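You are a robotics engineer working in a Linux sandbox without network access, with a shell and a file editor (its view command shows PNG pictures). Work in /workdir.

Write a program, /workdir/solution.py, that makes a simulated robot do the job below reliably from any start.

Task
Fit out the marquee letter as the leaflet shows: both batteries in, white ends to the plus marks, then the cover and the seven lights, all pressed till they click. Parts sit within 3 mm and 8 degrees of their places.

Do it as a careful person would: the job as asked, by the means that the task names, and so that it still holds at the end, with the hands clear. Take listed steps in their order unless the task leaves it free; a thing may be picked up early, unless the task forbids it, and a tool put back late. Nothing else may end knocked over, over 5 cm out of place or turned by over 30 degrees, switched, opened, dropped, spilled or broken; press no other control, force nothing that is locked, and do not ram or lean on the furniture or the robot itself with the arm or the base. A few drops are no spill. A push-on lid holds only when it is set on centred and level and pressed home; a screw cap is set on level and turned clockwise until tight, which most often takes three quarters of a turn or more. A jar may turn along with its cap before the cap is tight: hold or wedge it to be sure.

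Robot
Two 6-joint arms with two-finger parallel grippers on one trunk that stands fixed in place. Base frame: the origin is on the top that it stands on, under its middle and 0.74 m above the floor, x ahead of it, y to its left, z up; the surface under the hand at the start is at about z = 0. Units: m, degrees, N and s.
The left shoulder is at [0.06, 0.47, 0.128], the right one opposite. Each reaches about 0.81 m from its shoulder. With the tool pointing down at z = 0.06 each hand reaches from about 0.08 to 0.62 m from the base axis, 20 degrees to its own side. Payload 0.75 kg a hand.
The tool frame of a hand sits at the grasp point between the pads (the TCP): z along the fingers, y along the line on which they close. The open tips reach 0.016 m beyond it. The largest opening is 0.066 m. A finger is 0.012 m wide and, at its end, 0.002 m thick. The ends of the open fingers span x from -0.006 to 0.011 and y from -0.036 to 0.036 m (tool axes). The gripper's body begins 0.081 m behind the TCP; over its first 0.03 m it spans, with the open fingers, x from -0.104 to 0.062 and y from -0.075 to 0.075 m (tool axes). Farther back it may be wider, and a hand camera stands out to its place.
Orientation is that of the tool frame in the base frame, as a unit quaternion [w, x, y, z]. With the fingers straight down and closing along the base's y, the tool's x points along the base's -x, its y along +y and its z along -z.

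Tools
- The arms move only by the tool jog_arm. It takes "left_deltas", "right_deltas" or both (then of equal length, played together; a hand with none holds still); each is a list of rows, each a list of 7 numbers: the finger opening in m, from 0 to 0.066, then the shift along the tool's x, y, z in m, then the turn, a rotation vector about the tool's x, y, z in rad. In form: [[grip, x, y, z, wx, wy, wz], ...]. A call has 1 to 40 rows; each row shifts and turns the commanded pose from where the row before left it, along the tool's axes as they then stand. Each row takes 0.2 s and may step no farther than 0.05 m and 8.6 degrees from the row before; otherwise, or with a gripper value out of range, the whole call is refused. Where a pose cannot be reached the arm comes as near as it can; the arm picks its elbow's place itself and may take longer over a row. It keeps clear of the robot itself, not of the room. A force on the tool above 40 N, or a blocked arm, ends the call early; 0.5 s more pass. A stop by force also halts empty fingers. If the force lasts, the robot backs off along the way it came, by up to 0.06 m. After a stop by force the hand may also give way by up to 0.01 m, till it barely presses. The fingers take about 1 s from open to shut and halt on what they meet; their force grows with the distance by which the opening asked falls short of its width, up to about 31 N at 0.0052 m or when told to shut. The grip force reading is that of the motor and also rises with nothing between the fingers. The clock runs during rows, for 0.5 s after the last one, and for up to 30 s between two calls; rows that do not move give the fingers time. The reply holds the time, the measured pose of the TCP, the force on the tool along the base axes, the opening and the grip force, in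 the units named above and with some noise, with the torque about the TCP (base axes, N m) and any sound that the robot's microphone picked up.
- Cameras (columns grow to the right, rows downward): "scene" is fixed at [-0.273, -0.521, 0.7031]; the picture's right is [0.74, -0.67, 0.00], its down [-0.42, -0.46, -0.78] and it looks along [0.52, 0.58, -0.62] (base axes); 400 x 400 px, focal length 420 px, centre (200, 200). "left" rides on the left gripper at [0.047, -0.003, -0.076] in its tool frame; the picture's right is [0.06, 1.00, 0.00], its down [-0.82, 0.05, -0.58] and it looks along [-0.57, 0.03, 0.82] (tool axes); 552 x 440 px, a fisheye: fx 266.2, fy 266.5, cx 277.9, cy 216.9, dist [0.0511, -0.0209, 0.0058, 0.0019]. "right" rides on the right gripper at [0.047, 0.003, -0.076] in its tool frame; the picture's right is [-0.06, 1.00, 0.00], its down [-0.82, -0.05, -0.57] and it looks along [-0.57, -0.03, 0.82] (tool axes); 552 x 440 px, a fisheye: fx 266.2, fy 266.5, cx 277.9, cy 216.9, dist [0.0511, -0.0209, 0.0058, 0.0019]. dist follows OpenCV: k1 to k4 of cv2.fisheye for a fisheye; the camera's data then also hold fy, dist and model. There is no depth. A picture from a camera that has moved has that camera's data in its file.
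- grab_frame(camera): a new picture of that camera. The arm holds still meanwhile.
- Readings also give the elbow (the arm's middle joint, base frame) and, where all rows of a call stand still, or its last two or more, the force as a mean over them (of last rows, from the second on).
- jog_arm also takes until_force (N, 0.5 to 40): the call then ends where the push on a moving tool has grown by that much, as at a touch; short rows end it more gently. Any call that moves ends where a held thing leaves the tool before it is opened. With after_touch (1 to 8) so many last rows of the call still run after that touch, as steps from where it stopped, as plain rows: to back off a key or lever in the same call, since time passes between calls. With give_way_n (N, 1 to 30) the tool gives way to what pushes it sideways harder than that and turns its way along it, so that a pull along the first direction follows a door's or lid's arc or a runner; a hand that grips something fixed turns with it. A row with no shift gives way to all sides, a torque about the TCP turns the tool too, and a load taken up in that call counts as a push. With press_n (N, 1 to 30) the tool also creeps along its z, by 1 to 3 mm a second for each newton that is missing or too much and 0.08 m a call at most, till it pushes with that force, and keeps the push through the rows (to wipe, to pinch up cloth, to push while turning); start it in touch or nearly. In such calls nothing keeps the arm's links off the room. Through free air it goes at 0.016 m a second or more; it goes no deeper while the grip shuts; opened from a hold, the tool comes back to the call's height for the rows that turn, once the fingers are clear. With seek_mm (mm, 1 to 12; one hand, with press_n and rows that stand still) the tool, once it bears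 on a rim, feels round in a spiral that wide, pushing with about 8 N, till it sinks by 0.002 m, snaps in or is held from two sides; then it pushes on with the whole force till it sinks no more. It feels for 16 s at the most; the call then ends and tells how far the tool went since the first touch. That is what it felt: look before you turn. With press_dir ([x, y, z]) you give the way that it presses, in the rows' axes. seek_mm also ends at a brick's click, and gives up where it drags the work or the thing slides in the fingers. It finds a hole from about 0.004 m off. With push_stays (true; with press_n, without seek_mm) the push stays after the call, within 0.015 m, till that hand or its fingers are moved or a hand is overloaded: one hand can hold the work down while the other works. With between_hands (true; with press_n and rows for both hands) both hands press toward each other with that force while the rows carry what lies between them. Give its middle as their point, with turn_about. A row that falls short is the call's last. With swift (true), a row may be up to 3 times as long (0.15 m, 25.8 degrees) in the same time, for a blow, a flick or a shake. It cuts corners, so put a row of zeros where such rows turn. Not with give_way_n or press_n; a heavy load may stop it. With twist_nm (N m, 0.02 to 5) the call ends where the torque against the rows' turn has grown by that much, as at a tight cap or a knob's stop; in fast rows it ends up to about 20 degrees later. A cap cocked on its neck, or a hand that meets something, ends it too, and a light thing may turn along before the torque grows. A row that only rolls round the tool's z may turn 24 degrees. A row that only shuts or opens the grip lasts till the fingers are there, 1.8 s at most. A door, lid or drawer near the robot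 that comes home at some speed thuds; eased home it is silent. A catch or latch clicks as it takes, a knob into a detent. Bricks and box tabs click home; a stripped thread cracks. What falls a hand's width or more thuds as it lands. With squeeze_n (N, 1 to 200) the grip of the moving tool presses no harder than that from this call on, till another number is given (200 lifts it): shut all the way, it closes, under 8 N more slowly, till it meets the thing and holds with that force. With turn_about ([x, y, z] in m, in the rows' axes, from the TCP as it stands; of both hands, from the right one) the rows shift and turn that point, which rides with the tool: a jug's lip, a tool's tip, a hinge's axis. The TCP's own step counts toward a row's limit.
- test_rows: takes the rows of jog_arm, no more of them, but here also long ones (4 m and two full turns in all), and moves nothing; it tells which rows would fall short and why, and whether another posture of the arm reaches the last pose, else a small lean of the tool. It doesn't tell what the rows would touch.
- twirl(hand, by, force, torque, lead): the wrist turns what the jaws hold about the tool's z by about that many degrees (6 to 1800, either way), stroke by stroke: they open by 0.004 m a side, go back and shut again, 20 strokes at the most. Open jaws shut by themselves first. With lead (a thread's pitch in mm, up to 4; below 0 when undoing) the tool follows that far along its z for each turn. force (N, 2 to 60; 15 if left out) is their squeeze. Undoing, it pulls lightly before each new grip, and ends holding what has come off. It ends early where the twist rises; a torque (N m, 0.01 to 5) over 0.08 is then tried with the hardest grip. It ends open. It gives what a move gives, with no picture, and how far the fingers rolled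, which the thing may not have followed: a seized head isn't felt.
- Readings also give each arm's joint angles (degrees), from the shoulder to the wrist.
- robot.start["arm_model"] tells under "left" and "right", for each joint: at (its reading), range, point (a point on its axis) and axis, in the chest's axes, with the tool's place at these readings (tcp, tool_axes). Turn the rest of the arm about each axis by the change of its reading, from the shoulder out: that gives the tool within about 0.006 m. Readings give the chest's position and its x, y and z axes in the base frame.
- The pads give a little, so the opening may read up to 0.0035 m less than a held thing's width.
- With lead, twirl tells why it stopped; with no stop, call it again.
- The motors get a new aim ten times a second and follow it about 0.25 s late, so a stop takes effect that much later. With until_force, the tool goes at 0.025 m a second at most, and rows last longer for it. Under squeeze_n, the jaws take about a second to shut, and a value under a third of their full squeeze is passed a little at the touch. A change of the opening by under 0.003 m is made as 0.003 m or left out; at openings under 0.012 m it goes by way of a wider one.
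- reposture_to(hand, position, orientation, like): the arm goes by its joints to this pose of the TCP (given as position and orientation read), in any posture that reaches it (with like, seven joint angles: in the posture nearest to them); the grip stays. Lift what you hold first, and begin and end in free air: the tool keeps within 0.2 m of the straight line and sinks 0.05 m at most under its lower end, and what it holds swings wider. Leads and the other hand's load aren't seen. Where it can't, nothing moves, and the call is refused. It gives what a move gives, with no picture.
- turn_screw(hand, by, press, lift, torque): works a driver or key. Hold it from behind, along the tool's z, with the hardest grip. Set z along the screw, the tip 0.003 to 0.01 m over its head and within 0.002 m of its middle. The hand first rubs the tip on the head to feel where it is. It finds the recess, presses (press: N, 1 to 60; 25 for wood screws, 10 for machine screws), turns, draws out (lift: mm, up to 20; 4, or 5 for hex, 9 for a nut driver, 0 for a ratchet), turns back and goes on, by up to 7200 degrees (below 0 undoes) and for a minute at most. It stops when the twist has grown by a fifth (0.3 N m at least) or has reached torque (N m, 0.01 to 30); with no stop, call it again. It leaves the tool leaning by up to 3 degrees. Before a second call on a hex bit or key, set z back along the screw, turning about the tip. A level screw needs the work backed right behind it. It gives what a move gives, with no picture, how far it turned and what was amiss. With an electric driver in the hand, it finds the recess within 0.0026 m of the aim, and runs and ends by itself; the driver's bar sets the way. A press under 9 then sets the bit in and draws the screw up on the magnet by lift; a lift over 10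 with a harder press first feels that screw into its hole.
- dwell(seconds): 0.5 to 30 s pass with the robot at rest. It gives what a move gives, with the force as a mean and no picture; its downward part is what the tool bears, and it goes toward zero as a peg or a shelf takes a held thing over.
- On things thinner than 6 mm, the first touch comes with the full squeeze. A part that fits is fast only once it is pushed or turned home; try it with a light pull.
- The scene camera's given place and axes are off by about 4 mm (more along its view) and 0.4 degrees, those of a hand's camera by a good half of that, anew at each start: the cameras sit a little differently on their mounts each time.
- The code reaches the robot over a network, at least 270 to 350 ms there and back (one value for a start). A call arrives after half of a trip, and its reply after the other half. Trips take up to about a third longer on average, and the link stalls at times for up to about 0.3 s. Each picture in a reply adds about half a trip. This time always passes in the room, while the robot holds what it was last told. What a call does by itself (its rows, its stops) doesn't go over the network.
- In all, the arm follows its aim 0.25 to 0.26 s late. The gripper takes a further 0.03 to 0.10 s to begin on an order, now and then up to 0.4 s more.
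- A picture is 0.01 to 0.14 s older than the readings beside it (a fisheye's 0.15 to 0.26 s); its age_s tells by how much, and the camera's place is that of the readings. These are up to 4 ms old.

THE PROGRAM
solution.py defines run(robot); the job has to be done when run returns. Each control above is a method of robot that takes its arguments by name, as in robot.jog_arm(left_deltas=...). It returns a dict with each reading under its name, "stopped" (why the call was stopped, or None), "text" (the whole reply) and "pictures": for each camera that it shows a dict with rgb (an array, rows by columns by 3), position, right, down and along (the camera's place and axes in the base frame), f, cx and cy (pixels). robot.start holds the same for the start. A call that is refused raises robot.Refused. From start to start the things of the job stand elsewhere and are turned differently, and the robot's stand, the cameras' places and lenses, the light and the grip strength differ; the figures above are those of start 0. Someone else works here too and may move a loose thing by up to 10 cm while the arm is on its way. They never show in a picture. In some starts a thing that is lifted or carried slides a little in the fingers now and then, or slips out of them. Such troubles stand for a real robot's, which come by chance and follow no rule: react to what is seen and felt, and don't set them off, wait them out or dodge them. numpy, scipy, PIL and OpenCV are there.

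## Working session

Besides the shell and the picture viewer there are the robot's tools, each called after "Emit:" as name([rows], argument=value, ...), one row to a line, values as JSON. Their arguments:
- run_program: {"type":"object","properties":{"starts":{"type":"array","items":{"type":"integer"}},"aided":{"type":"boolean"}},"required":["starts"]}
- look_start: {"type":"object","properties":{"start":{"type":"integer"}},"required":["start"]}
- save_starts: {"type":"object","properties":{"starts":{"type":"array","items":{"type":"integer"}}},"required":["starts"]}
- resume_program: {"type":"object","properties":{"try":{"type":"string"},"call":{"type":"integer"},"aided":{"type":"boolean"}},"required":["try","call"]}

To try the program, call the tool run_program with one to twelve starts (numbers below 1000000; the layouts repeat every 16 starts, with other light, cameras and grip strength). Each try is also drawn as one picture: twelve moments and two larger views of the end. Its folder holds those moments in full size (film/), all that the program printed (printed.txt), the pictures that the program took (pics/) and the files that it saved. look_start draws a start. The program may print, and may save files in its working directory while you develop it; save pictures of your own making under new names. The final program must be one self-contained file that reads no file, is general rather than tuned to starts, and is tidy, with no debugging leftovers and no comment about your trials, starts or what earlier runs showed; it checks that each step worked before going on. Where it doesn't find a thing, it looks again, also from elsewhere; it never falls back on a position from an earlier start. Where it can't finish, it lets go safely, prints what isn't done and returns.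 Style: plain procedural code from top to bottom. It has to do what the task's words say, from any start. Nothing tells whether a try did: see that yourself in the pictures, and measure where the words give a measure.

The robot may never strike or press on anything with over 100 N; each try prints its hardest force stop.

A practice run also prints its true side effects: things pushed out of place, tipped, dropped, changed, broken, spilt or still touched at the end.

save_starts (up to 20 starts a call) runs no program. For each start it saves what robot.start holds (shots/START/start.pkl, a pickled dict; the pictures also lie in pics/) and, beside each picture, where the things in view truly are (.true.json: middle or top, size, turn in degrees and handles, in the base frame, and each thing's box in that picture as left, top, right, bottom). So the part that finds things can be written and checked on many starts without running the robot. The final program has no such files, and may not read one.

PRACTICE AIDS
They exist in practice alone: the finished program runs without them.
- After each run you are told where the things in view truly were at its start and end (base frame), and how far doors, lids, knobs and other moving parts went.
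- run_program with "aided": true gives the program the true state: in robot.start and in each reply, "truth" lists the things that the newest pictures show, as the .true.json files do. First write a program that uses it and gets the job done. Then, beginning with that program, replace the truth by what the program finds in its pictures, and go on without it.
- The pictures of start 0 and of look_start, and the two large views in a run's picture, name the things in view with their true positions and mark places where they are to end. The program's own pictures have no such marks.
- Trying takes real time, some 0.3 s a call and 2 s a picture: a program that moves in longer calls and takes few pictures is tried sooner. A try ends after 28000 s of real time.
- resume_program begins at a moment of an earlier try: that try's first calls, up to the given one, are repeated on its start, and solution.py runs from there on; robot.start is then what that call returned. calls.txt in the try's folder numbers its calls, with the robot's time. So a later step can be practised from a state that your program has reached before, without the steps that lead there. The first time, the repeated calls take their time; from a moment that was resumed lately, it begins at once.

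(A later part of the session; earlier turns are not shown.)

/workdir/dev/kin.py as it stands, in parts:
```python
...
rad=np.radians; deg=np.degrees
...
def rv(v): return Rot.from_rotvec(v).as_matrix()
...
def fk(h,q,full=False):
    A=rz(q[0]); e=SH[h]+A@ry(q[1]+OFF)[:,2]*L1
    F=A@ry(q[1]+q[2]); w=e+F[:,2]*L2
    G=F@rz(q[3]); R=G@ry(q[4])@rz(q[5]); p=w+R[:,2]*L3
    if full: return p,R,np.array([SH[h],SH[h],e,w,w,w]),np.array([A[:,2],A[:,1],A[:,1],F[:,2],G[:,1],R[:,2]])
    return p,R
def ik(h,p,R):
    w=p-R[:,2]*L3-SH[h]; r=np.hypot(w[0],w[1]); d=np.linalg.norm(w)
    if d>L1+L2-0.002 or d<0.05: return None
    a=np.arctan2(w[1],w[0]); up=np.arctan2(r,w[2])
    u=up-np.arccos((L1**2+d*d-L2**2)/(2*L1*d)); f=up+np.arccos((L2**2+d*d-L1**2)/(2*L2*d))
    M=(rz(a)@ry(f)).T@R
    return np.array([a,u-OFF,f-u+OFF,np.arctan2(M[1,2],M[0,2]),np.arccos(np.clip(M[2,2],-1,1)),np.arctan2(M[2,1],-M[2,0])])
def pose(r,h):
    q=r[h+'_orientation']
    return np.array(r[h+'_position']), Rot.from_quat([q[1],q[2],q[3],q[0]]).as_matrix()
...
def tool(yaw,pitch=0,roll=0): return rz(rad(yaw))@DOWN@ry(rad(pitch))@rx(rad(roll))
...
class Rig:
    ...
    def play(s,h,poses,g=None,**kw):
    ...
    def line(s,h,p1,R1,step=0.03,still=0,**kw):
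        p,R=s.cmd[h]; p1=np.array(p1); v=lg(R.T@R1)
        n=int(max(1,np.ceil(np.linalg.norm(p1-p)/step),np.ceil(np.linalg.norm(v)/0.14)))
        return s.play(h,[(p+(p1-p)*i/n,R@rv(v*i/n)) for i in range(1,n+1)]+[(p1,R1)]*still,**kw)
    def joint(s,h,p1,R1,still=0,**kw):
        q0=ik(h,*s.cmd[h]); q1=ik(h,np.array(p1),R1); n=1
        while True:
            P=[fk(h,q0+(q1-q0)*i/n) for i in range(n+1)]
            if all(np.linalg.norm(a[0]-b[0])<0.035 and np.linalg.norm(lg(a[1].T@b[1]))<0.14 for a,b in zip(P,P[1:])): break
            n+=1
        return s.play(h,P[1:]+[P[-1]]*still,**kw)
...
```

View /workdir/v/a.png

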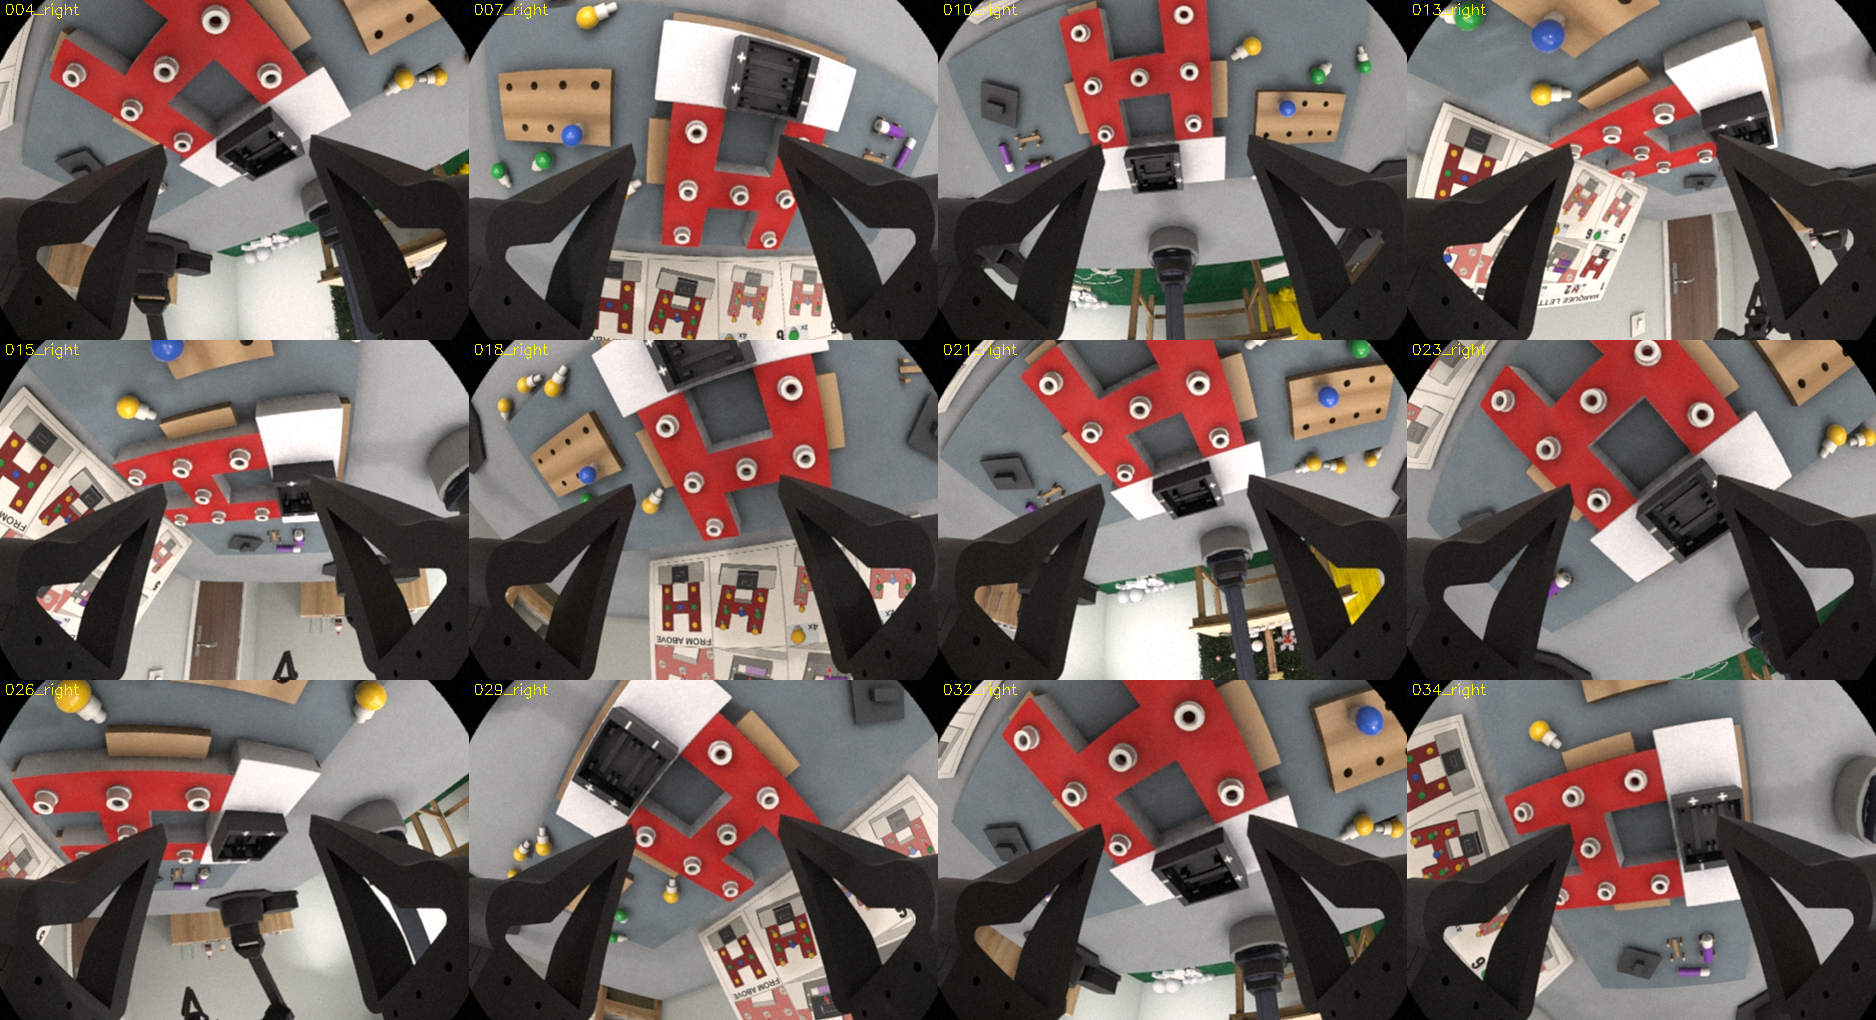

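```bash
cd /workdir/dev; cat > vis.py <<'EOF'
from kin import *
import cv2
def campose(pic): 
    R=np.array([pic['right'],pic['down'],pic['along']]).T; u,_,vt=np.linalg.svd(R); return np.array(pic['position'],float),u@vt
def proj(pic,cam,P):
    X=(np.asarray(P)-cam[0])@cam[1]; r=np.hypot(X[...,0],X[...,1])+1e-12
    if 'dist' in pic:
        t=np.arctan2(r,X[...,2]); k=pic['dist']; t2=t*t
        s=t*(1+t2*(k[0]+t2*(k[1]+t2*(k[2]+t2*k[3]))))/r
    else: s=1/X[...,2]
    return np.stack([pic['f']*X[...,0]*s+pic['cx'],pic.get('fy',pic['f'])*X[...,1]*s+pic['cy']],-1)
def ray(pic,cam,uv):
    uv=np.asarray(uv,float); x=(uv[...,0]-pic['cx'])/pic['f']; y=(uv[...,1]-pic['cy'])/pic.get('fy',pic['f']); r=np.hypot(x,y)+1e-12
    if 'dist' in pic:
        t=r.copy(); k=pic['dist']
        for _ in range(8): t2=t*t; t=r/(1+t2*(k[0]+t2*(k[1]+t2*(k[2]+t2*k[3]))))
    else: t=np.arctan(r)
    return np.stack([x/r*np.sin(t),y/r*np.sin(t),np.cos(t)],-1)@cam[1].T
def ortho(pic,cam,z,x0,x1,y0,y1,res):
    X,Y=np.meshgrid(np.arange(x1,x0,-res),np.arange(y1,y0,-res),indexing='ij')
    uv=proj(pic,cam,np.stack([X,Y,np.full_like(X,z)],-1)).astype(np.float32)
    return cv2.remap(pic['rgb'],uv[...,0],uv[...,1],cv2.INTER_CUBIC)
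def save(n,im): cv2.imwrite('/workdir/v/'+n+'.png',im[...,::-1] if im.ndim==3 else im)
def pics(run): return [e for e in pickle.load(open(f'/workdir/runs/{run}/log.pkl','rb')) if e[0]=='pic']
EOF
python3 -c "
from vis import *
L=pics('004_start16'); out=[]
for i in (1,2,5):
    pic=L[i][2]; o=ortho(pic,campose(pic),0.036,0.292-0.15,0.292+0.15,-0.125,0.125,0.0004)
    for k in range(0,750,50): cv2.line(o,(0,k+25),(10,k+25),(255,255,0))
    out.append(o)
save('a',np.hstack(out))
"
```

```text
(no output)
```

View /workdir/v/a.png

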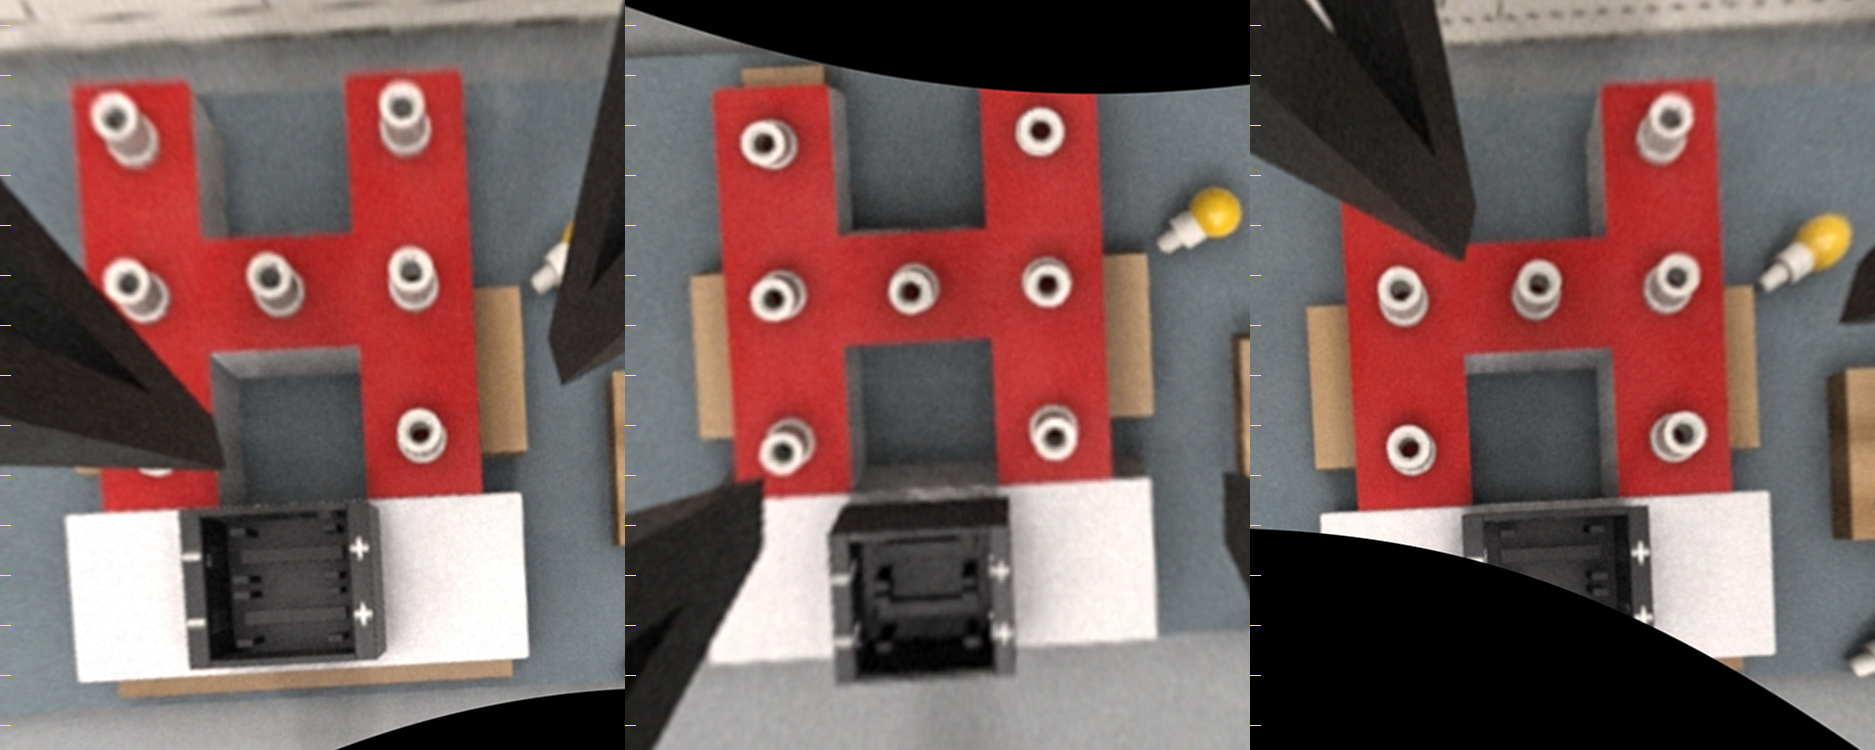

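```bash
cd /workdir/dev; cat > ba.py <<'EOF'
from vis import *
from scipy.ndimage import map_coordinates, gaussian_filter1d
import sys
G0=dict(W=.077,w=.031,top=.117,bot=-.051,c0=.011,c1=.055,zr=.035,sy=.054,sx=.033,dx=.062,zs=.046,ro=.0088,ri=.0045,zb=.037,B=.092,b0=-.117,bx=-.084,by=.034,bw=.029,zx=.057,mx=.012,my=.0305,zm=.0572,mw=.0006)
def model(g):
    P=[];N=[];K=[]
    def seg(a,b,z,k,n,m=.003):
        a=np.array(a);b=np.array(b);L=np.linalg.norm(b-a);t=(b-a)/L
        for u in np.linspace(m/L,1-m/L,n): P.append([*(a+(b-a)*u),z]);N.append([-t[1],t[0],0]);K.append(k)
    W,w,top,bot,c0,c1,zr=[g[k] for k in 'W w top bot c0 c1 zr'.split()]
    seg((bot+.006,-W),(top,-W),zr,0,30); seg((top,-W),(top,-w),zr,0,9); seg((top,-w),(c1,-w),zr,0,12); seg((c1,-w),(c1,w),zr,0,12)
    seg((c1,w),(top,w),zr,0,12); seg((top,w),(top,W),zr,0,9); seg((top,W),(bot+.006,W),zr,0,30); seg((bot+.006,w),(c0,w),zr,0,10); seg((c0,w),(c0,-w),zr,0,12); seg((c0,-w),(bot+.006,-w),zr,0,10)
    B,b0,zb=g['B'],g['b0'],g['zb']
    seg((b0,-B),(bot,-B),zb,1,12); seg((bot,B),(b0,B),zb,1,12); seg((b0,B),(b0,.045),zb,1,8); seg((b0,-.045),(b0,-B),zb,1,8); seg((bot,-B),(bot,-.045),zb,1,8); seg((bot,.045),(bot,B),zb,1,8)
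    for x,y in [(0,0)]+[(i*g['dx'],j*g['sy']) for i in(-1,0,1) for j in(-1,1)]:
        for a in np.arange(16)*np.pi/8:
            c,s=np.cos(a),np.sin(a)
            P.append([g['sx']+x+g['ro']*c,y+g['ro']*s,g['zs']]);N.append([-c,-s,0]);K.append(2)
            P.append([g['sx']+x+g['ri']*c,y+g['ri']*s,g['zs']]);N.append([c,s,0]);K.append(3)
    bx,by,bw,zx=g['bx'],g['by'],g['bw'],g['zx']
    seg((bx+bw,-by),(bx-bw,-by),zx,4,12); seg((bx-bw,by),(bx+bw,by),zx,4,12)
    seg((bx+bw,by),(bx+bw,-by),zx,4,12); seg((bx-bw,-by),(bx-bw,by),zx,4,12)
    for i in(-1,1):
        x=bx+i*g['mx']
        for u in(-.001,0,.001): P.append([x,g['my']+u,g['zm']]);N.append([1,0,0]);K.append(5)
        for u in(-.002,.002):
            P.append([x,-g['my']+u,g['zm']]);N.append([1,0,0]);K.append(5)
            P.append([x+u,-g['my'],g['zm']]);N.append([0,1,0]);K.append(5)
    return np.array(P),np.array(N,float),np.array(K)
def chans(pic):
    f=pic['rgb'].astype(np.float32); r,g,b=f[...,0],f[...,1],f[...,2]
    return [r-(g+b)/2, (g+b)/2]
def fmask(pic):
    m=np.zeros((440,552),np.uint8)
    cv2.fillPoly(m,[np.array([(0,190),(90,185),(195,152),(205,190),(140,440),(0,440)]),np.array([(552,190),(460,180),(358,145),(355,185),(410,440),(552,440)])],1)
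    y,x=np.mgrid[:440,:552]; m[np.hypot(x-278,y-217)>290]=1
    return m
def measure(pic,ch,mask,cam,P,N,K,rng,fine):
    uv=proj(pic,cam,P); T=np.cross(N,[0,0,1.]); t=proj(pic,cam,P+T*1e-4)-uv; t/=np.linalg.norm(t,axis=1)[:,None]
    n=np.stack([-t[:,1],t[:,0]],1); n*=np.sign(((proj(pic,cam,P+N*1e-4)-uv)*n).sum(1))[:,None]
    s=np.arange(-rng-2,rng+2.01,0.5); Q=uv[:,None]+n[:,None]*s[None,:,None]
    pr=np.where((K==0)[:,None],map_coordinates(ch[0],[Q[...,1],Q[...,0]],order=1),map_coordinates(ch[1],[Q[...,1],Q[...,0]],order=1))
    d=gaussian_filter1d(pr,1.5,axis=1,order=1)*2
    d=np.where((K==5)[:,None],gaussian_filter1d(pr,1.5,axis=1)/8,d)
    bad=map_coordinates(mask,[Q[...,1],Q[...,0]],order=0,cval=1)>0; d[bad]=0
    i=np.argmax(d[:,4:-4],1)+4; r=np.arange(len(i)); a,b,c=d[r,i-1],d[r,i],d[r,i+1]
    off=s[i]+0.5*np.clip(0.5*(a-c)/(a-2*b+c-1e-9),-1,1)
    away=((cam[0]-P)*N).sum(1)/np.linalg.norm(cam[0]-P,axis=1)
    good=(b>10)&(b>=a)&(b>=c)&~bad[r,i-2]&~bad[r,i+2]&~bad[:,len(s)//2]
    good&=np.where((K==1)|(K==2),away>0.05,True)&np.where(K==4,away<-0.05,True)
    if not fine: good&=K==0
    return uv+n*off[:,None],n,good
def move(cam,x): return cam[0]+x[:3],rv(x[3:])@cam[1]
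def jac(pic,cam,P,n):
    u=proj(pic,cam,P); return np.stack([((proj(pic,move(cam,e*1e-5),P)-u)*n).sum(1)/1e-5 for e in np.eye(6)],1)
def fit(pic,cam,P,N,K,sched=(45,30,20,12,8,5,3,3)):
    ch=chans(pic); mask=fmask(pic)
    for rng in sched:
        q,n,good=measure(pic,ch,mask,cam,P,N,K,rng,rng<4)
        for it in range(4):
            e=((q-proj(pic,cam,P))*n).sum(1); J=jac(pic,cam,P,n); sc=max(.4,rng/4/(1+it)); w=good/(1+(e/sc)**2)/sc**2
            cam=move(cam,np.linalg.solve(J.T@(J*w[:,None])+np.diag([1/.002**2]*3+[1/.05**2]*3)*(10 if rng>10 else .01),J.T@(w*e)))
    return cam,e,good
if __name__=='__main__':
    C=np.array([.292,0,0]); g=dict(G0)
    L=pics('004_start0')+pics('004_start16'); P,N,K=model(g); cams=[]
    for e in L:
        cam,r,good=fit(e[2],campose(e[2]),P+C,N,K); cams.append(cam)
    keys=[k for k in g if k not in('B','zr','top','mw')]
    for it in range(6):
        P,N,K=model(g); dP=[(model({**g,k:g[k]+1e-5})[0]-P) for k in keys]
        H=np.eye(len(keys))*1e4; b=np.zeros(len(keys)); st=[]; al=[]
        for i,e in enumerate(L):
            pic=e[2]; cams[i],_,_=fit(pic,cams[i],P+C,N,K,(5,3) if it<3 else (2,)); cam=cams[i]
            q,n,good=measure(pic,chans(pic),fmask(pic),cam,P+C,N,K,5 if it<3 else 2,True); u=proj(pic,cam,P+C); r=((q-u)*n).sum(1)
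            st.append(np.median(abs(r[good]))); al.append((r[good],K[good]))
            if st[-1]>(1 if it<3 else .5): continue
            J=jac(pic,cam,P+C,n); A=np.stack([((proj(pic,cam,P+C+d)-u)*n).sum(1)/1e-5 for d in dP],1); w=good/(1+(r/(1.5 if it<3 else .4))**2)
            S=np.linalg.inv(J.T@(J*w[:,None])); B=A.T@(J*w[:,None])
            H+=A.T@(A*w[:,None])-B@S@B.T; b+=A.T@(w*r)-B@S@J.T@(w*r)
        d=np.linalg.solve(H,b)
        for k,x in zip(keys,d): g[k]+=x
        print(np.median(st),(np.array(st)>.5).sum())
    print({k:round(v*1000,2) for k,v in g.items()}); print(np.round(st,2))
    r=np.concatenate([a[0] for a in al]);k=np.concatenate([a[1] for a in al]); print([(i,(k==i).sum(),np.median(r[k==i]).round(2),np.median(abs(r[k==i])).round(2)) for i in range(6)])
    pickle.dump((g,cams,st),open('ba.pkl','wb'))
EOF
time python3 ba.py 2>&1 | sed 's/np.float64//g; s/np.int64//g'
```

```text
0.4642058517783967 37
0.14106694981456155 0
0.14343445375560915 0
0.14326611161231917 0
0.13991943374276433 0
0.1383845061063757 0
{'W': (76.11), 'w': (29.95), 'top': 117.0, 'bot': (-49.29), 'c0': (11.82), 'c1': (56.04), 'zr': 35.0, 'sy': (53.06), 'sx': (33.82), 'dx': (60.07), 'zs': (44.98), 'ro': (8.67), 'ri': (3.92), 'zb': (34.49), 'B': 92.0, 'b0': (-117.14), 'bx': (-82.18), 'by': (34.11), 'bw': (28.79), 'zx': (55.77), 'mx': (11.89), 'my': (30.15), 'zm': (56.77), 'mw': 0.6}
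[0.16 0.15 0.15 0.18 0.22 0.14 0.13 0.12 0.26 0.14 0.16 0.13 0.16 0.17 0.15 0.14 0.18 0.15 0.16 0.14 0.14 0.14 0.15 0.17 0.22 0.14 0.13 0.12 0.19 0.12 0.14 0.09 0.19 0.15 0.14 0.17 0.13 0.14 0.11
 0.12 0.13 0.14 0.11 0.15 0.17 0.12 0.13 0.14 0.13 0.16 0.11 0.23 0.15 0.12 0.11 0.19 0.19 0.12 0.12 0.11 0.2  0.13 0.14 0.11 0.13 0.15 0.11 0.12 0.12 0.18 0.14 0.12 0.13 0.16 0.14 0.2  0.21 0.11
 0.1  0.12 0.15 0.14 0.13 0.1  0.17 0.14 0.12 0.2  0.13 0.14 0.11 0.11 0.11 0.12 0.1  0.12 0.16 0.14 0.13 0.1  0.13 0.15 0.1  0.2 ]
[(0, (11989), (0.01), (0.1)), (1, (2689), (0.0), (0.09)), (2, (4726), (-0.06), (0.29)), (3, (9700), (-0.03), (0.19)), (4, (1810), (0.01), (0.17)), (5, (1156), (0.02), (0.11))]
real	0m14.002s
user	0m12.357s
sys	0m1.802s
```

```bash
cd /workdir/dev; cat > err.py <<'EOF'
from vis import *
from scipy.optimize import least_squares
g,cams,st=pickle.load(open('ba.pkl','rb'))
L=pics('004_start0')+pics('004_start16')
D=[]
for k in range(4):
    h=L[26*k][1]; rows=[]
    for e,cam in list(zip(L,cams))[26*k:26*k+26]:
        c=campose(e[2]); p,R=pose(e[3],h); q=ik(h,p,R)
        rows.append((c,cam,q,p,R))
    D.append((h,rows))
    dp=np.array([r[1][0]-r[0][0] for r in rows])*1000; dr=deg([lg(r[1][1]@r[0][1].T) for r in rows])
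    print(h,'dp mean',dp.mean(0),'sd',dp.std(0),'dr',dr.mean(0),dr.std(0))
    print('   mount',np.mean([r[4].T@(r[0][0]-r[3]) for r in rows],0),np.mean([r[4].T@r[0][1] for r in rows],0).T.ravel())
def tau(h,q):
    p,R,pt,ax=fk(h,q,True)
    ms=[(0.8,(pt[1]+pt[2])/2,1),(0.9,(pt[2]+pt[3])/2,2),(0.8,pt[3]+R@[-.015,0,.09],5)]
    return np.array([sum(ax[j]@np.cross(c-pt[j],[0,0,-9.81*m]) for m,c,l in ms if l>=j) for j in range(6)])
def res(x,h,rows,mode):
    out=[]
    for c,cam,q,p,R in rows:
        _,_,pt,ax=fk(h,q,True); t=tau(h,q); dq=x[:6].copy()
        if mode>=1: dq+=x[12:18]*t
        if mode>=3: dq+=x[24:30]*np.tanh(t/0.05)
        P,Q=c[0]+c[1]@x[6:9],c[1]@rv(x[9:12])
        for j in range(5,-1,-1):
            M=rv(ax[j]*dq[j]); P=pt[j]+M@(P-pt[j]); Q=M@Q
        if mode>=2: P=SH[h]+rv(x[21:24])@(P-SH[h])+x[18:21]; Q=rv(x[21:24])@Q
        out.append(np.r_[(cam[0]-P)*1000,deg(lg(cam[1]@Q.T))*3])
    return np.array(out)
if __name__=='__main__':
  for mode in range(4):
    for h,rows in D:
        x=least_squares(lambda x:np.r_[res(x,h,rows,mode).ravel(),x*3],np.zeros(30)).x; r=res(x,h,rows,mode); r[:,3:]/=3
        with np.printoptions(precision=2): print(mode,h,'sd',r.std(0),'dq',deg(x[:6]),'cam',x[6:9]*1000,deg(x[9:12]),'\n      k',deg(x[12:18]),x[18:21]*1000,deg(x[21:24]),deg(x[24:30]))
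EOF
python3 err.py
```

```text
right dp mean [ 3.8724 -5.6129  3.7351] sd [1.7144 1.2739 1.2836] dr [-0.3672  1.9188 -2.7196] [0.4027 0.5758 0.3706]
   mount [ 0.0468  0.0029 -0.0759] [-0.0599  0.9982 -0.     -0.8169 -0.049  -0.5747 -0.5737 -0.0344  0.8184]
left dp mean [-2.266  -7.0348 -3.227 ] sd [1.2325 2.3592 2.7114] dr [ 0.9911 -4.332  -0.9574] [0.9771 0.4141 0.8935]
   mount [ 0.047  -0.0029 -0.0759] [ 0.0595  0.9982  0.0003 -0.8164  0.0488 -0.5754 -0.5744  0.034   0.8179]
right dp mean [ 4.2136 -5.7807  0.972 ] sd [1.9012 1.7369 1.3248] dr [-0.473   1.9786 -2.8698] [0.4635 0.6145 0.3725]
   mount [ 0.0467  0.003  -0.076 ] [-0.0603  0.9982  0.0002 -0.8167 -0.0492 -0.5749 -0.5739 -0.0348  0.8182]
left dp mean [-4.1445 -6.9875 -1.1936] sd [1.1096 2.4174 2.6597] dr [ 0.9775 -4.3912 -1.0847] [0.942  0.3693 0.872 ]
   mount [ 0.0469 -0.0029 -0.076 ] [ 0.059   0.9983  0.0004 -0.8167  0.0485 -0.575  -0.574   0.0336  0.8181]
0 right sd [0.57 0.52 0.61 0.23 0.18 0.1 ] dq [-1.03 -0.29  0.02  1.26  1.47 19.64] cam [-15.22   3.68   0.95] [ -0.13  10.39 -14.47] 
      k [0. 0. 0. 0. 0. 0.] [0. 0. 0.] [0. 0. 0.] [0. 0. 0. 0. 0. 0.]
0 left sd [0.88 0.66 0.66 0.14 0.18 0.11] dq [-1.79  0.6   0.06  4.61 -1.64 -2.9 ] cam [ 1.88  2.72 -0.18] [-0.02 -0.89  1.29] 
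      k [0. 0. 0. 0. 0. 0.] [0. 0. 0.] [0. 0. 0.] [0. 0. 0. 0. 0. 0.]
0 right sd [0.57 0.5  0.63 0.25 0.18 0.11] dq [-1.08 -0.28  0.05  1.24  1.49 23.76] cam [-18.31   2.22   3.  ] [  0.02  12.76 -17.69] 
      k [0. 0. 0. 0. 0. 0.] [0. 0. 0.] [0. 0. 0.] [0. 0. 0. 0. 0. 0.]
0 left sd [0.86 0.57 0.72 0.15 0.19 0.11] dq [-1.81  0.5   0.17  4.62 -1.72 -3.51] cam [-0.15  3.15 -2.47] [ 0.02 -1.25  1.92] 
      k [0. 0. 0. 0. 0. 0.] [0. 0. 0.] [0. 0. 0.] [0. 0. 0. 0. 0. 0.]
1 right sd [0.54 0.56 0.58 0.23 0.17 0.1 ] dq [-1.03 -0.07 -0.15  1.26  1.46 18.32] cam [-14.22   3.57   0.5 ] [ -0.12   9.63 -13.4 ] 
      k [-0.   -0.03  0.05 -0.01 -0.36 -1.02] [0. 0. 0.] [0. 0. 0.] [0. 0. 0. 0. 0. 0.]
1 left sd [0.79 0.58 0.59 0.14 0.24 0.06] dq [-1.79  0.83  0.34  4.62 -1.73 -2.23] cam [ 1.35  2.67 -0.43] [ 0.05 -0.5   0.74] 
      k [ 0.   -0.03 -0.08 -0.58  0.83  6.81] [0. 0. 0.] [0. 0. 0.] [0. 0. 0. 0. 0. 0.]
1 right sd [0.54 0.54 0.58 0.24 0.18 0.11] dq [-1.08 -0.03 -0.49  1.25  1.48 23.46] cam [-18.07   2.36   2.64] [  0.03  12.58 -17.44] 
      k [-0.   -0.03  0.16  0.01 -0.48 -1.01] [0. 0. 0.] [0. 0. 0.] [0. 0. 0. 0. 0. 0.]
1 left sd [0.79 0.5  0.63 0.15 0.24 0.05] dq [-1.82  0.79  0.5   4.62 -1.8  -2.68] cam [-0.82  3.15 -2.71] [ 0.1  -0.77  1.23] 
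      k [ 0.   -0.04 -0.09 -0.53  0.72  6.38] [0. 0. 0.] [0. 0. 0.] [0. 0. 0. 0. 0. 0.]
2 right sd [0.2  0.19 0.23 0.06 0.05 0.03] dq [-0.08 -0.44 -0.22  0.84  1.55  1.26] cam [ 0.64  1.63 -0.7 ] [-0.2  -0.84  1.14] 
      k [ 0.    0.01  0.11  0.14 -0.31 -0.08] [ 6.08 -1.74 -1.18] [ 0.31  0.38 -0.08] [0. 0. 0. 0. 0. 0.]
2 left sd [0.22 0.24 0.2  0.06 0.05 0.05] dq [-0.61 -0.4   0.82  4.3  -1.93  1.89] cam [-0.86  1.91  0.12] [-0.1   1.46 -2.27] 
      k [-0.   -0.    0.03 -0.13 -0.1   1.74] [-2.42 -4.42  0.84] [ 0.59 -0.11 -0.61] [0. 0. 0. 0. 0. 0.]
2 right sd [0.19 0.23 0.23 0.06 0.04 0.03] dq [-0.06 -0.52 -0.61  0.84  1.57  1.14] cam [ 1.33 -0.69  0.59] [-0.08 -0.94  1.46] 
      k [-0.    0.    0.22  0.07 -0.39 -0.31] [ 6.88 -2.02 -1.1 ] [ 0.15  0.42 -0.06] [0. 0. 0. 0. 0. 0.]
2 left sd [0.24 0.17 0.21 0.06 0.06 0.04] dq [-0.58 -0.28  0.96  4.25 -1.97 -1.42] cam [-0.66  2.61 -2.27] [-0.04 -0.52  0.64] 
      k [ 0.   -0.01 -0.01 -0.13 -0.23  1.73] [-3.04 -4.4   0.45] [ 0.53 -0.19 -0.58] [0. 0. 0. 0. 0. 0.]
3 right sd [0.2  0.19 0.23 0.06 0.05 0.03] dq [-0.08 -0.22 -0.11  0.84  1.55  1.24] cam [ 0.65  1.63 -0.7 ] [-0.2  -0.85  1.15] 
      k [ 0.    0.01  0.11  0.12 -0.31 -0.18] [ 6.08 -1.75 -1.18] [ 0.31  0.38 -0.08] [-0.   -0.22 -0.11  0.01  0.    0.01]
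3 left sd [0.23 0.24 0.2  0.06 0.05 0.05] dq [-0.61 -0.2   0.41  4.3  -1.93  1.93] cam [-0.9   1.93  0.11] [-0.11  1.49 -2.3 ] 
      k [-0.   -0.    0.03 -0.2  -0.03  0.34] [-2.43 -4.41  0.83] [ 0.6  -0.1  -0.61] [-0.   -0.2   0.41  0.02 -0.01  0.08]
3 right sd [0.19 0.22 0.24 0.06 0.04 0.03] dq [-0.06 -0.26 -0.31  0.84  1.57  1.13] cam [ 1.33 -0.7   0.59] [-0.08 -0.94  1.47] 
      k [ 0.    0.    0.22  0.11 -0.39 -0.26] [ 6.88 -2.02 -1.1 ] [ 0.15  0.42 -0.06] [ 0.   -0.26 -0.31 -0.01 -0.   -0.  ]
3 left sd [0.24 0.17 0.21 0.06 0.06 0.04] dq [-0.58 -0.14  0.49  4.26 -1.97 -1.35] cam [-0.72  2.62 -2.27] [-0.04 -0.47  0.58] 
      k [-0.   -0.01 -0.01 -0.2  -0.34 -0.26] [-3.02 -4.4   0.44] [ 0.53 -0.18 -0.58] [ 0.   -0.14  0.49  0.02  0.02  0.11]
```

```bash
cd /workdir/dev; cat > lag.py <<'EOF'
from vis import *
for run in ('004_start0','004_start16'):
  L=[e for e in pickle.load(open(f'/workdir/runs/{run}/log.pkl','rb')) if e[0]=='move']
  for h in SH:
    M=[e for e in L if e[1]==h]; qc=np.array([ik(h,*e[2]) for e in M]); qr=np.array([ik(h,*pose(e[3],h)) for e in M])
    d=deg(qc-qr)[1:]; s=np.sign(np.diff(qc,axis=0))
    print(run,h)
    for j in range(6):
        A=np.c_[np.ones(len(s)),s[:,j]]; x=np.linalg.lstsq(A,d[:,j],rcond=None)[0]; print('  j',j,x.round(2),(d[:,j]-A@x).std().round(2),end=';')
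    print()
    if h=='right' and run=='004_start0': print(np.c_[d,s][:12].round(2))
EOF
python3 lag.py
```

```text
004_start0 left
  j 0 [0.08 0.1 ] 0.18;  j 1 [0.  0.5] 0.41;  j 2 [-0.34  0.37] 0.52;  j 3 [-0.24  0.06] 0.29;  j 4 [ 0.12 -0.05] 0.34;  j 5 [0.06 0.22] 0.31;
004_start0 right
  j 0 [-0.12  0.24] 0.11;  j 1 [-0.42  0.41] 0.46;  j 2 [0.35 0.15] 0.5;  j 3 [0.44 0.09] 0.25;  j 4 [-0.49 -0.01] 0.3;  j 5 [-0.2   0.34] 0.31;
[[ 0.13 -1.19  0.73  0.44 -0.4   0.1   1.   -1.    1.   -1.   -1.    1.  ]
 [-0.5  -0.19  0.23  0.15 -0.45 -0.61 -1.    1.   -1.   -1.    1.   -1.  ]
 [ 0.12 -0.24  0.31  1.21 -0.53 -0.98  1.   -1.    1.   -1.   -1.    1.  ]
 [-0.59  0.58 -0.75  0.77 -0.06 -0.81 -1.    1.   -1.    1.    1.   -1.  ]
 [ 0.13 -0.16  0.12  0.41 -0.17  0.39  1.    1.   -1.   -1.    1.    1.  ]
 [-0.41 -1.52  0.91  0.51 -0.46 -0.56 -1.   -1.    1.    1.   -1.   -1.  ]
 [-0.07 -1.22  0.52  0.01 -0.4   0.04  1.   -1.    1.   -1.   -1.    1.  ]
 [-0.37 -0.45  0.22  0.53 -0.   -0.62 -1.   -1.    1.    1.   -1.   -1.  ]
 [ 0.12 -0.96  1.88  0.32 -1.45  0.62  1.    1.   -1.   -1.    1.    1.  ]
 [-0.31 -1.3   0.94  0.58 -0.64 -0.83 -1.   -1.    1.    1.   -1.   -1.  ]
 [ 0.11  0.05 -0.1   0.37 -0.37  0.07  1.    1.   -1.   -1.    1.    1.  ]
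 [-0.28 -0.4   0.87  0.33 -0.86 -0.38 -1.    1.   -1.    1.    1.   -1.  ]]
004_start16 left
  j 0 [0.06 0.1 ] 0.17;  j 1 [0.01 0.54] 0.32;  j 2 [-0.35  0.5 ] 0.38;  j 3 [-0.27  0.08] 0.24;  j 4 [-0.01  0.07] 0.27;  j 5 [0.02 0.31] 0.22;
004_start16 right
  j 0 [-0.09  0.28] 0.11;  j 1 [-0.48  0.43] 0.53;  j 2 [0.31 0.26] 0.68;  j 3 [0.52 0.14] 0.2;  j 4 [-0.36  0.01] 0.38;  j 5 [-0.16  0.29] 0.26;
```

```bash
cat > /workdir/solution.py <<'EOF'
import sys; sys.path.insert(0,'/workdir/dev')
from kin import *
def run(robot):
    g=Rig(robot); out=open('out.txt','w')
    g.joint('left',[0.25,0.36,0.25],tool(0))
    h='right'; p=np.array([0.3,-0.05,0.11]); R=tool(50,20)
    g.joint(h,p,R,still=3); q0=ik(h,p,R)
    for j in range(6):
        amp=[.15,.25,.25,.3,.3,.3][j]; seq=[4,5,6,5,4,3,2,1,0,-1,-2,-1,0,1,2,3,4,0]; o=[]
        for k in seq:
            q=q0.copy(); q[j]+=rad(k*amp); g.play(h,[fk(h,q)]*2)
            o.append(deg(ik(h,*pose(g.r,h))-q0)[j])
        print(j,np.array(seq)*amp,'\n ',np.round(o,2),file=out)
    rng=np.random.default_rng(0)
    for trial in range(6):
        g.line(h,p+rng.normal(0,.02,3),R@rv(rng.normal(0,.1,3))); g.line(h,p,R,still=2); a=(pose(g.r,h)[0]-p)*1000
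        P=[]
        for k,u in enumerate(np.linspace(1,0,11)[:-1]): P+=[fk(h,q0+rad([.5,.9,.9,.6,.6,.7])*np.array([1,1,-1,1,1,1])*u*(-1)**k)]*(1+trial//3)
        g.play(h,P+[(p,R)]*2)
        print('dither',a,(pose(g.r,h)[0]-p)*1000,g.r['right_mean force'],file=out)
    g.line(h,[0.38,-0.19,0.06],tool(50),g=0); g.line(h,[0.38,-0.19,0.04],tool(50),still=3); print(g.r['right_position'],g.r['right_mean force'],file=out)
    g.line(h,[0.38,-0.19,0.0],tool(50),step=.004,until_force=6); print(g.r['text'],file=out)
    for i in range(2):
        r=robot.jog_arm(right_deltas=[[0,0,0,0,0,0,0]]*3); print('still',r['right_position'],r['right_mean force'],file=out)
    for i in range(6):
        r=robot.jog_arm(right_deltas=[[0,0,0,0.003,0,0,0]]+[[0,0,0,0,0,0,0]]*3); print('+3',r['right_position'],r['right_orientation'],r['right_mean force'],file=out)
    r=robot.jog_arm(right_deltas=[[0,0,0,-0.03,0,0,0]]+[[0,0,0,0,0,0,0]]*3); print('-30',r['right_position'],r['right_mean force'],file=out)
    r=robot.jog_arm(right_deltas=[[0,0,0,0,0,0,0]]*20,press_n=15); print(r['text'],file=out)
    r=robot.jog_arm(right_deltas=[[0,0,0,0,0,0,0]]*3); print('still',r['right_position'],r['right_mean force'],file=out)
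    r=robot.jog_arm(right_deltas=[[0,0,0,-0.03,0,0,0]]+[[0,0,0,0,0,0,0]]*3); print('-30',r['right_position'],r['right_mean force'],file=out)
    g.save()
EOF
```

```text
(no output)
```

Emit:
run_program(starts=[0])

```text
start 0: the program crashed; ended at 147 s after 113 calls; force stops 0; side effects: none; picture: runs/005_start0/film.png
truly, at the start (base frame, m): purple battery middle [0.223, 0.185, 0.022], turned -90.0 degrees; purple battery middle [0.247, 0.244, 0.018], turned 170.0 degrees; battery cover middle [0.332, 0.213, 0.021], turned 61.0 degrees; yellow globe light middle [0.169, -0.155, 0.02], turned 167.0 degrees; yellow globe light middle [0.345, -0.12, 0.02], turned 72.0 degrees; yellow globe light middle [0.14, -0.206, 0.009], turned 127.0 degrees; yellow globe light middle [0.138, -0.28, 0.009], turned -144.0 degrees; green globe light middle [0.321, -0.223, 0.02], turned -3.0 degrees; green globe light middle [0.344, -0.291, 0.02], turned -33.0 degrees; blue globe light middle [0.279, -0.167, 0.032], turned -90.0 degrees; red marquee letter middle [0.292, 0.0, 0.034], turned -90.0 degrees; marquee work board middle [0.293, 0.0, 0.012], turned -90.0 degrees; marquee leaflet middle [0.555, 0.008, 0.133], turned -89.0 degrees
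truly, at the end (base frame, m): purple battery middle [0.223, 0.185, 0.022], turned -90.0 degrees; purple battery middle [0.247, 0.244, 0.018], turned 170.0 degrees; battery cover middle [0.332, 0.213, 0.021], turned 61.0 degrees; yellow globe light middle [0.169, -0.155, 0.02], turned 167.0 degrees; yellow globe light middle [0.345, -0.12, 0.02], turned 72.0 degrees; yellow globe light middle [0.14, -0.206, 0.009], turned 127.0 degrees; yellow globe light middle [0.138, -0.28, 0.009], turned -144.0 degrees; green globe light middle [0.321, -0.223, 0.02], turned -3.0 degrees; green globe light middle [0.344, -0.291, 0.02], turned -33.0 degrees; blue globe light middle [0.279, -0.167, 0.032], turned -90.0 degrees; red marquee letter middle [0.292, 0.0, 0.034], turned -90.0 degrees; marquee work board middle [0.293, 0.0, 0.012], turned -90.0 degrees; marquee leaflet middle [0.555, 0.008, 0.133], turned -89.0 degrees
Traceback (most recent call last):
  File "solution.py", line 20, in run
    print('dither',a,(pose(g.r,h)[0]-p)*1000,g.r['right_mean force'],file=out)
                                             ~~~^^^^^^^^^^^^^^^^^^^^
KeyError: 'right_mean force'
```

```bash
cd /workdir; cat runs/005*/out.txt | grep -v -e '^left' -e '^chest'
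```

```text
0 [ 0.6   0.75  0.9   0.75  0.6   0.45  0.3   0.15  0.   -0.15 -0.3  -0.15  0.    0.15  0.3   0.45  0.6   0.  ] 
  [ 0.4   0.45  0.63  0.61  0.63  0.59  0.58  0.46  0.34  0.24  0.02 -0.    0.01  0.02 -0.    0.12  0.27  0.26]
1 [ 1.    1.25  1.5   1.25  1.    0.75  0.5   0.25  0.   -0.25 -0.5  -0.25  0.    0.25  0.5   0.75  1.    0.  ] 
  [0.96 1.78 1.85 1.8  1.84 1.76 1.69 1.74 1.7  1.26 1.26 1.08 1.13 1.12 1.1  1.03 1.23 1.15]
2 [ 1.    1.25  1.5   1.25  1.    0.75  0.5   0.25  0.   -0.25 -0.5  -0.25  0.    0.25  0.5   0.75  1.    0.  ] 
  [ 0.24  0.44  0.61  0.93  0.78  0.45 -0.26 -0.52 -0.24 -0.53 -0.7  -0.86 -0.72 -0.16 -0.01  0.16  0.39 -0.04]
3 [ 1.2  1.5  1.8  1.5  1.2  0.9  0.6  0.3  0.  -0.3 -0.6 -0.3  0.   0.3  0.6  0.9  1.2  0. ] 
  [ 0.7   1.07  1.39  1.4   1.    0.83  0.51  0.23  0.22 -0.28 -0.67 -0.67 -0.64 -0.08 -0.07  0.49  0.85 -0.14]
4 [ 1.2  1.5  1.8  1.5  1.2  0.9  0.6  0.3  0.  -0.3 -0.6 -0.3  0.   0.3  0.6  0.9  1.2  0. ] 
  [ 1.72  1.72  2.1   1.79  1.63  1.76  1.39  1.1   0.43  0.59 -0.09 -0.35  0.49  0.53  1.09  1.12  1.93  0.44]
5 [ 1.2  1.5  1.8  1.5  1.2  0.9  0.6  0.3  0.  -0.3 -0.6 -0.3  0.   0.3  0.6  0.9  1.2  0. ] 
  [ 0.76  1.13  1.41  1.4   1.4   1.14  0.91  0.6   0.35 -0.01 -0.11 -0.14 -0.14  0.24  0.24  0.55  0.91  0.54]
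```

```bash
cd /workdir; python3 - <<'EOF'
s=open('solution.py').read()
s=s.replace("g.play(h,P+[(p,R)]*2)","g.play(h,P+[(p,R)]*4)").replace("g.r['right_mean force']","g.r.get('right_mean force')").replace("r['right_mean force']","r.get('right_mean force')")
s=s.replace("for j in range(6):\n        amp=[.15,.25,.25,.3,.3,.3][j]; seq=[4,5,6,5,4,3,2,1,0,-1,-2,-1,0,1,2,3,4,0]","for j in (1,2):\n        amp=[.15,.25,.25,.3,.3,.3][j]; seq=[*range(0,9),*range(9,-9,-1),*range(-9,1)]")
s=s.replace("g.play(h,[fk(h,q)]*2)","g.play(h,[fk(h,q)]*4)").replace("[.5,.9,.9,.6,.6,.7]","[.6,1.8,1.2,.6,.6,.7]")
open('solution.py','w').write(s)
EOF
```

```text
(no output)
```

Emit:
run_program(starts=[0])

```text
start 0: the program ran to its end; ended at 201 s after 109 calls; force stops 0; side effects: none; picture: runs/006_start0/film.png
truly, at the start (base frame, m): purple battery middle [0.223, 0.185, 0.022], turned -90.0 degrees; purple battery middle [0.247, 0.244, 0.018], turned 170.0 degrees; battery cover middle [0.332, 0.213, 0.021], turned 61.0 degrees; yellow globe light middle [0.169, -0.155, 0.02], turned 167.0 degrees; yellow globe light middle [0.345, -0.12, 0.02], turned 72.0 degrees; yellow globe light middle [0.14, -0.206, 0.009], turned 127.0 degrees; yellow globe light middle [0.138, -0.28, 0.009], turned -144.0 degrees; green globe light middle [0.321, -0.223, 0.02], turned -3.0 degrees; green globe light middle [0.344, -0.291, 0.02], turned -33.0 degrees; blue globe light middle [0.279, -0.167, 0.032], turned -90.0 degrees; red marquee letter middle [0.292, 0.0, 0.034], turned -90.0 degrees; marquee work board middle [0.293, 0.0, 0.012], turned -90.0 degrees; marquee leaflet middle [0.555, 0.008, 0.133], turned -89.0 degrees
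truly, at the end (base frame, m): purple battery middle [0.223, 0.185, 0.022], turned -90.0 degrees; purple battery middle [0.247, 0.244, 0.018], turned 170.0 degrees; battery cover middle [0.332, 0.213, 0.021], turned 61.0 degrees; yellow globe light middle [0.169, -0.155, 0.02], turned 167.0 degrees; yellow globe light middle [0.345, -0.12, 0.02], turned 72.0 degrees; yellow globe light middle [0.14, -0.206, 0.009], turned 127.0 degrees; yellow globe light middle [0.138, -0.28, 0.009], turned -144.0 degrees; green globe light middle [0.321, -0.223, 0.02], turned -3.0 degrees; green globe light middle [0.344, -0.291, 0.02], turned -33.0 degrees; blue globe light middle [0.279, -0.167, 0.032], turned -90.0 degrees; marquee work board middle [0.293, 0.0, 0.012], turned -90.0 degrees; red marquee letter middle [0.292, 0.0, 0.034], turned -90.0 degrees; marquee leaflet middle [0.555, 0.008, 0.133], turned -89.0 degrees
STOP stopped in row 7 (right hand): the force on the tool changed by as much as was asked; the commanded pose now lies on the row's line, as far along as the tool got
```

```bash
cd /workdir; cat runs/006*/out.txt | grep -v -e '^left' -e '^chest'
```

```text
1 [ 0.    0.25  0.5   0.75  1.    1.25  1.5   1.75  2.    2.25  2.    1.75  1.5   1.25  1.    0.75  0.5   0.25  0.   -0.25 -0.5  -0.75 -1.   -1.25 -1.5  -1.75 -2.   -2.25 -2.   -1.75 -1.5  -1.25 -1.
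 -0.75 -0.5  -0.25  0.  ] 
  [ 0.53  0.7   0.74  1.04  1.1   1.61  1.7   1.92  2.42  2.61  2.55  2.6   2.62  2.45  2.6   2.18  2.23  1.68  1.35  1.36  0.92  0.64  0.56  0.02 -0.07 -0.18 -0.87 -0.83 -0.91 -0.94 -0.94 -0.9  -0.93
 -0.94 -0.59 -0.28 -0.2 ]
2 [ 0.    0.25  0.5   0.75  1.    1.25  1.5   1.75  2.    2.25  2.    1.75  1.5   1.25  1.    0.75  0.5   0.25  0.   -0.25 -0.5  -0.75 -1.   -1.25 -1.5  -1.75 -2.   -2.25 -2.   -1.75 -1.5  -1.25 -1.
 -0.75 -0.5  -0.25  0.  ] 
  [-0.27 -0.13  0.23  0.31  0.63  0.71  0.63  1.55  2.01  1.98  1.76  1.61  1.35  1.32  0.42  0.58  0.74  0.39  0.38  0.29 -0.11  0.   -0.84 -0.72 -1.05 -1.25 -2.   -2.   -2.15 -1.66 -1.78 -1.04 -0.67
 -0.59 -0.68 -0.34 -0.33]
dither [-0.4 -1.6  1.5] [-0.3 -1.3 -6.9] [-1.1, -1.68, -1.51]
dither [ 1.3 -2.4 -8.5] [ 0.7 -1.2 -5.2] [3.29, 5.89, 0.53]
dither [-1.9  0.1 -0.1] [-0.8  0.1 -5.5] [2.59, 5.11, 0.33]
dither [-0.5  1.1 -9. ] [ 0.  -0.4 -4.1] [0.24, 0.83, -0.39]
dither [ 1.2 -1.5 -4.5] [ 1.6 -0.4 -5.7] [5.1, 8.17, 1.06]
dither [ 0.  -1.7  1.6] [ 0.8 -0.6 -4.7] [-2.69, -4.19, -2.28]
[0.3811, -0.1883, 0.0456] [0.64, 1.07, 1.8]
t: 178.4
right_position: [0.3811, -0.1886, 0.0262]
right_orientation: [0.005, -0.421, 0.907, 0.001]
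right_contact_force: [1.2, 1.5, 1.3]
right_wrist_torque: [0.09, -0.09, -0.03]
right_gripper_width: 0.0
right_grip_force: 24.9
right_joint angles: [41.3, 22.4, 0.0, 99.2, -0.2, 57.9, -8.5]
right_elbow: [0.1869, -0.358, 0.383]
right joints allow a turn about the tool's z of: [180.0, -160.0]
stopped in row 7 (right hand): the force on the tool changed by as much as was asked; the commanded pose now lies on the row's line, as far along as the tool got
still [0.3791, -0.1901, 0.0261] [-0.28, -0.47, 0.28]
still [0.3791, -0.1901, 0.0261] [-0.84, -0.6, -0.14]
+3 [0.3794, -0.1898, 0.026] [0.0, -0.421, 0.907, -0.001] [-0.94, -0.95, 1.0]
+3 [0.3797, -0.1899, 0.026] [0.001, -0.421, 0.907, 0.0] [-1.01, -1.22, 6.73]
+3 [0.3798, -0.1898, 0.026] [0.002, -0.421, 0.907, 0.0] [-1.44, -1.3, 12.74]
+3 [0.3805, -0.1893, 0.0259] [0.004, -0.421, 0.907, 0.0] [-2.65, -2.58, 15.68]
+3 [0.3805, -0.1893, 0.0259] [0.005, -0.421, 0.907, 0.001] [-3.69, -3.27, 18.25]
+3 [0.3805, -0.1894, 0.0259] [0.006, -0.421, 0.907, 0.001] [-5.37, -4.89, 21.99]
-30 [0.3755, -0.1934, 0.0304] [-0.48, -0.3, -2.61]
t: 197.7
right_position: [0.381, -0.1887, 0.026]
right_orientation: [0.008, -0.421, 0.907, 0.002]
right_contact_force: [-2.8, -1.8, 15.3]
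right_mean force: [-2.54, -2.29, 13.76]
right_wrist_torque: [-0.14, 0.11, 0.01]
right_gripper_width: 0.0
right_grip_force: 24.0
right_joint angles: [41.3, 22.2, 0.0, 99.5, -0.1, 57.4, -8.5]
right_elbow: [0.187, -0.3589, 0.383]
right joints allow a turn about the tool's z of: [180.0, -160.0]
still [0.381, -0.1887, 0.026] [-2.88, -2.34, 15.85]
-30 [0.3765, -0.1923, 0.0353] [-0.24, -0.48, -2.44]
```

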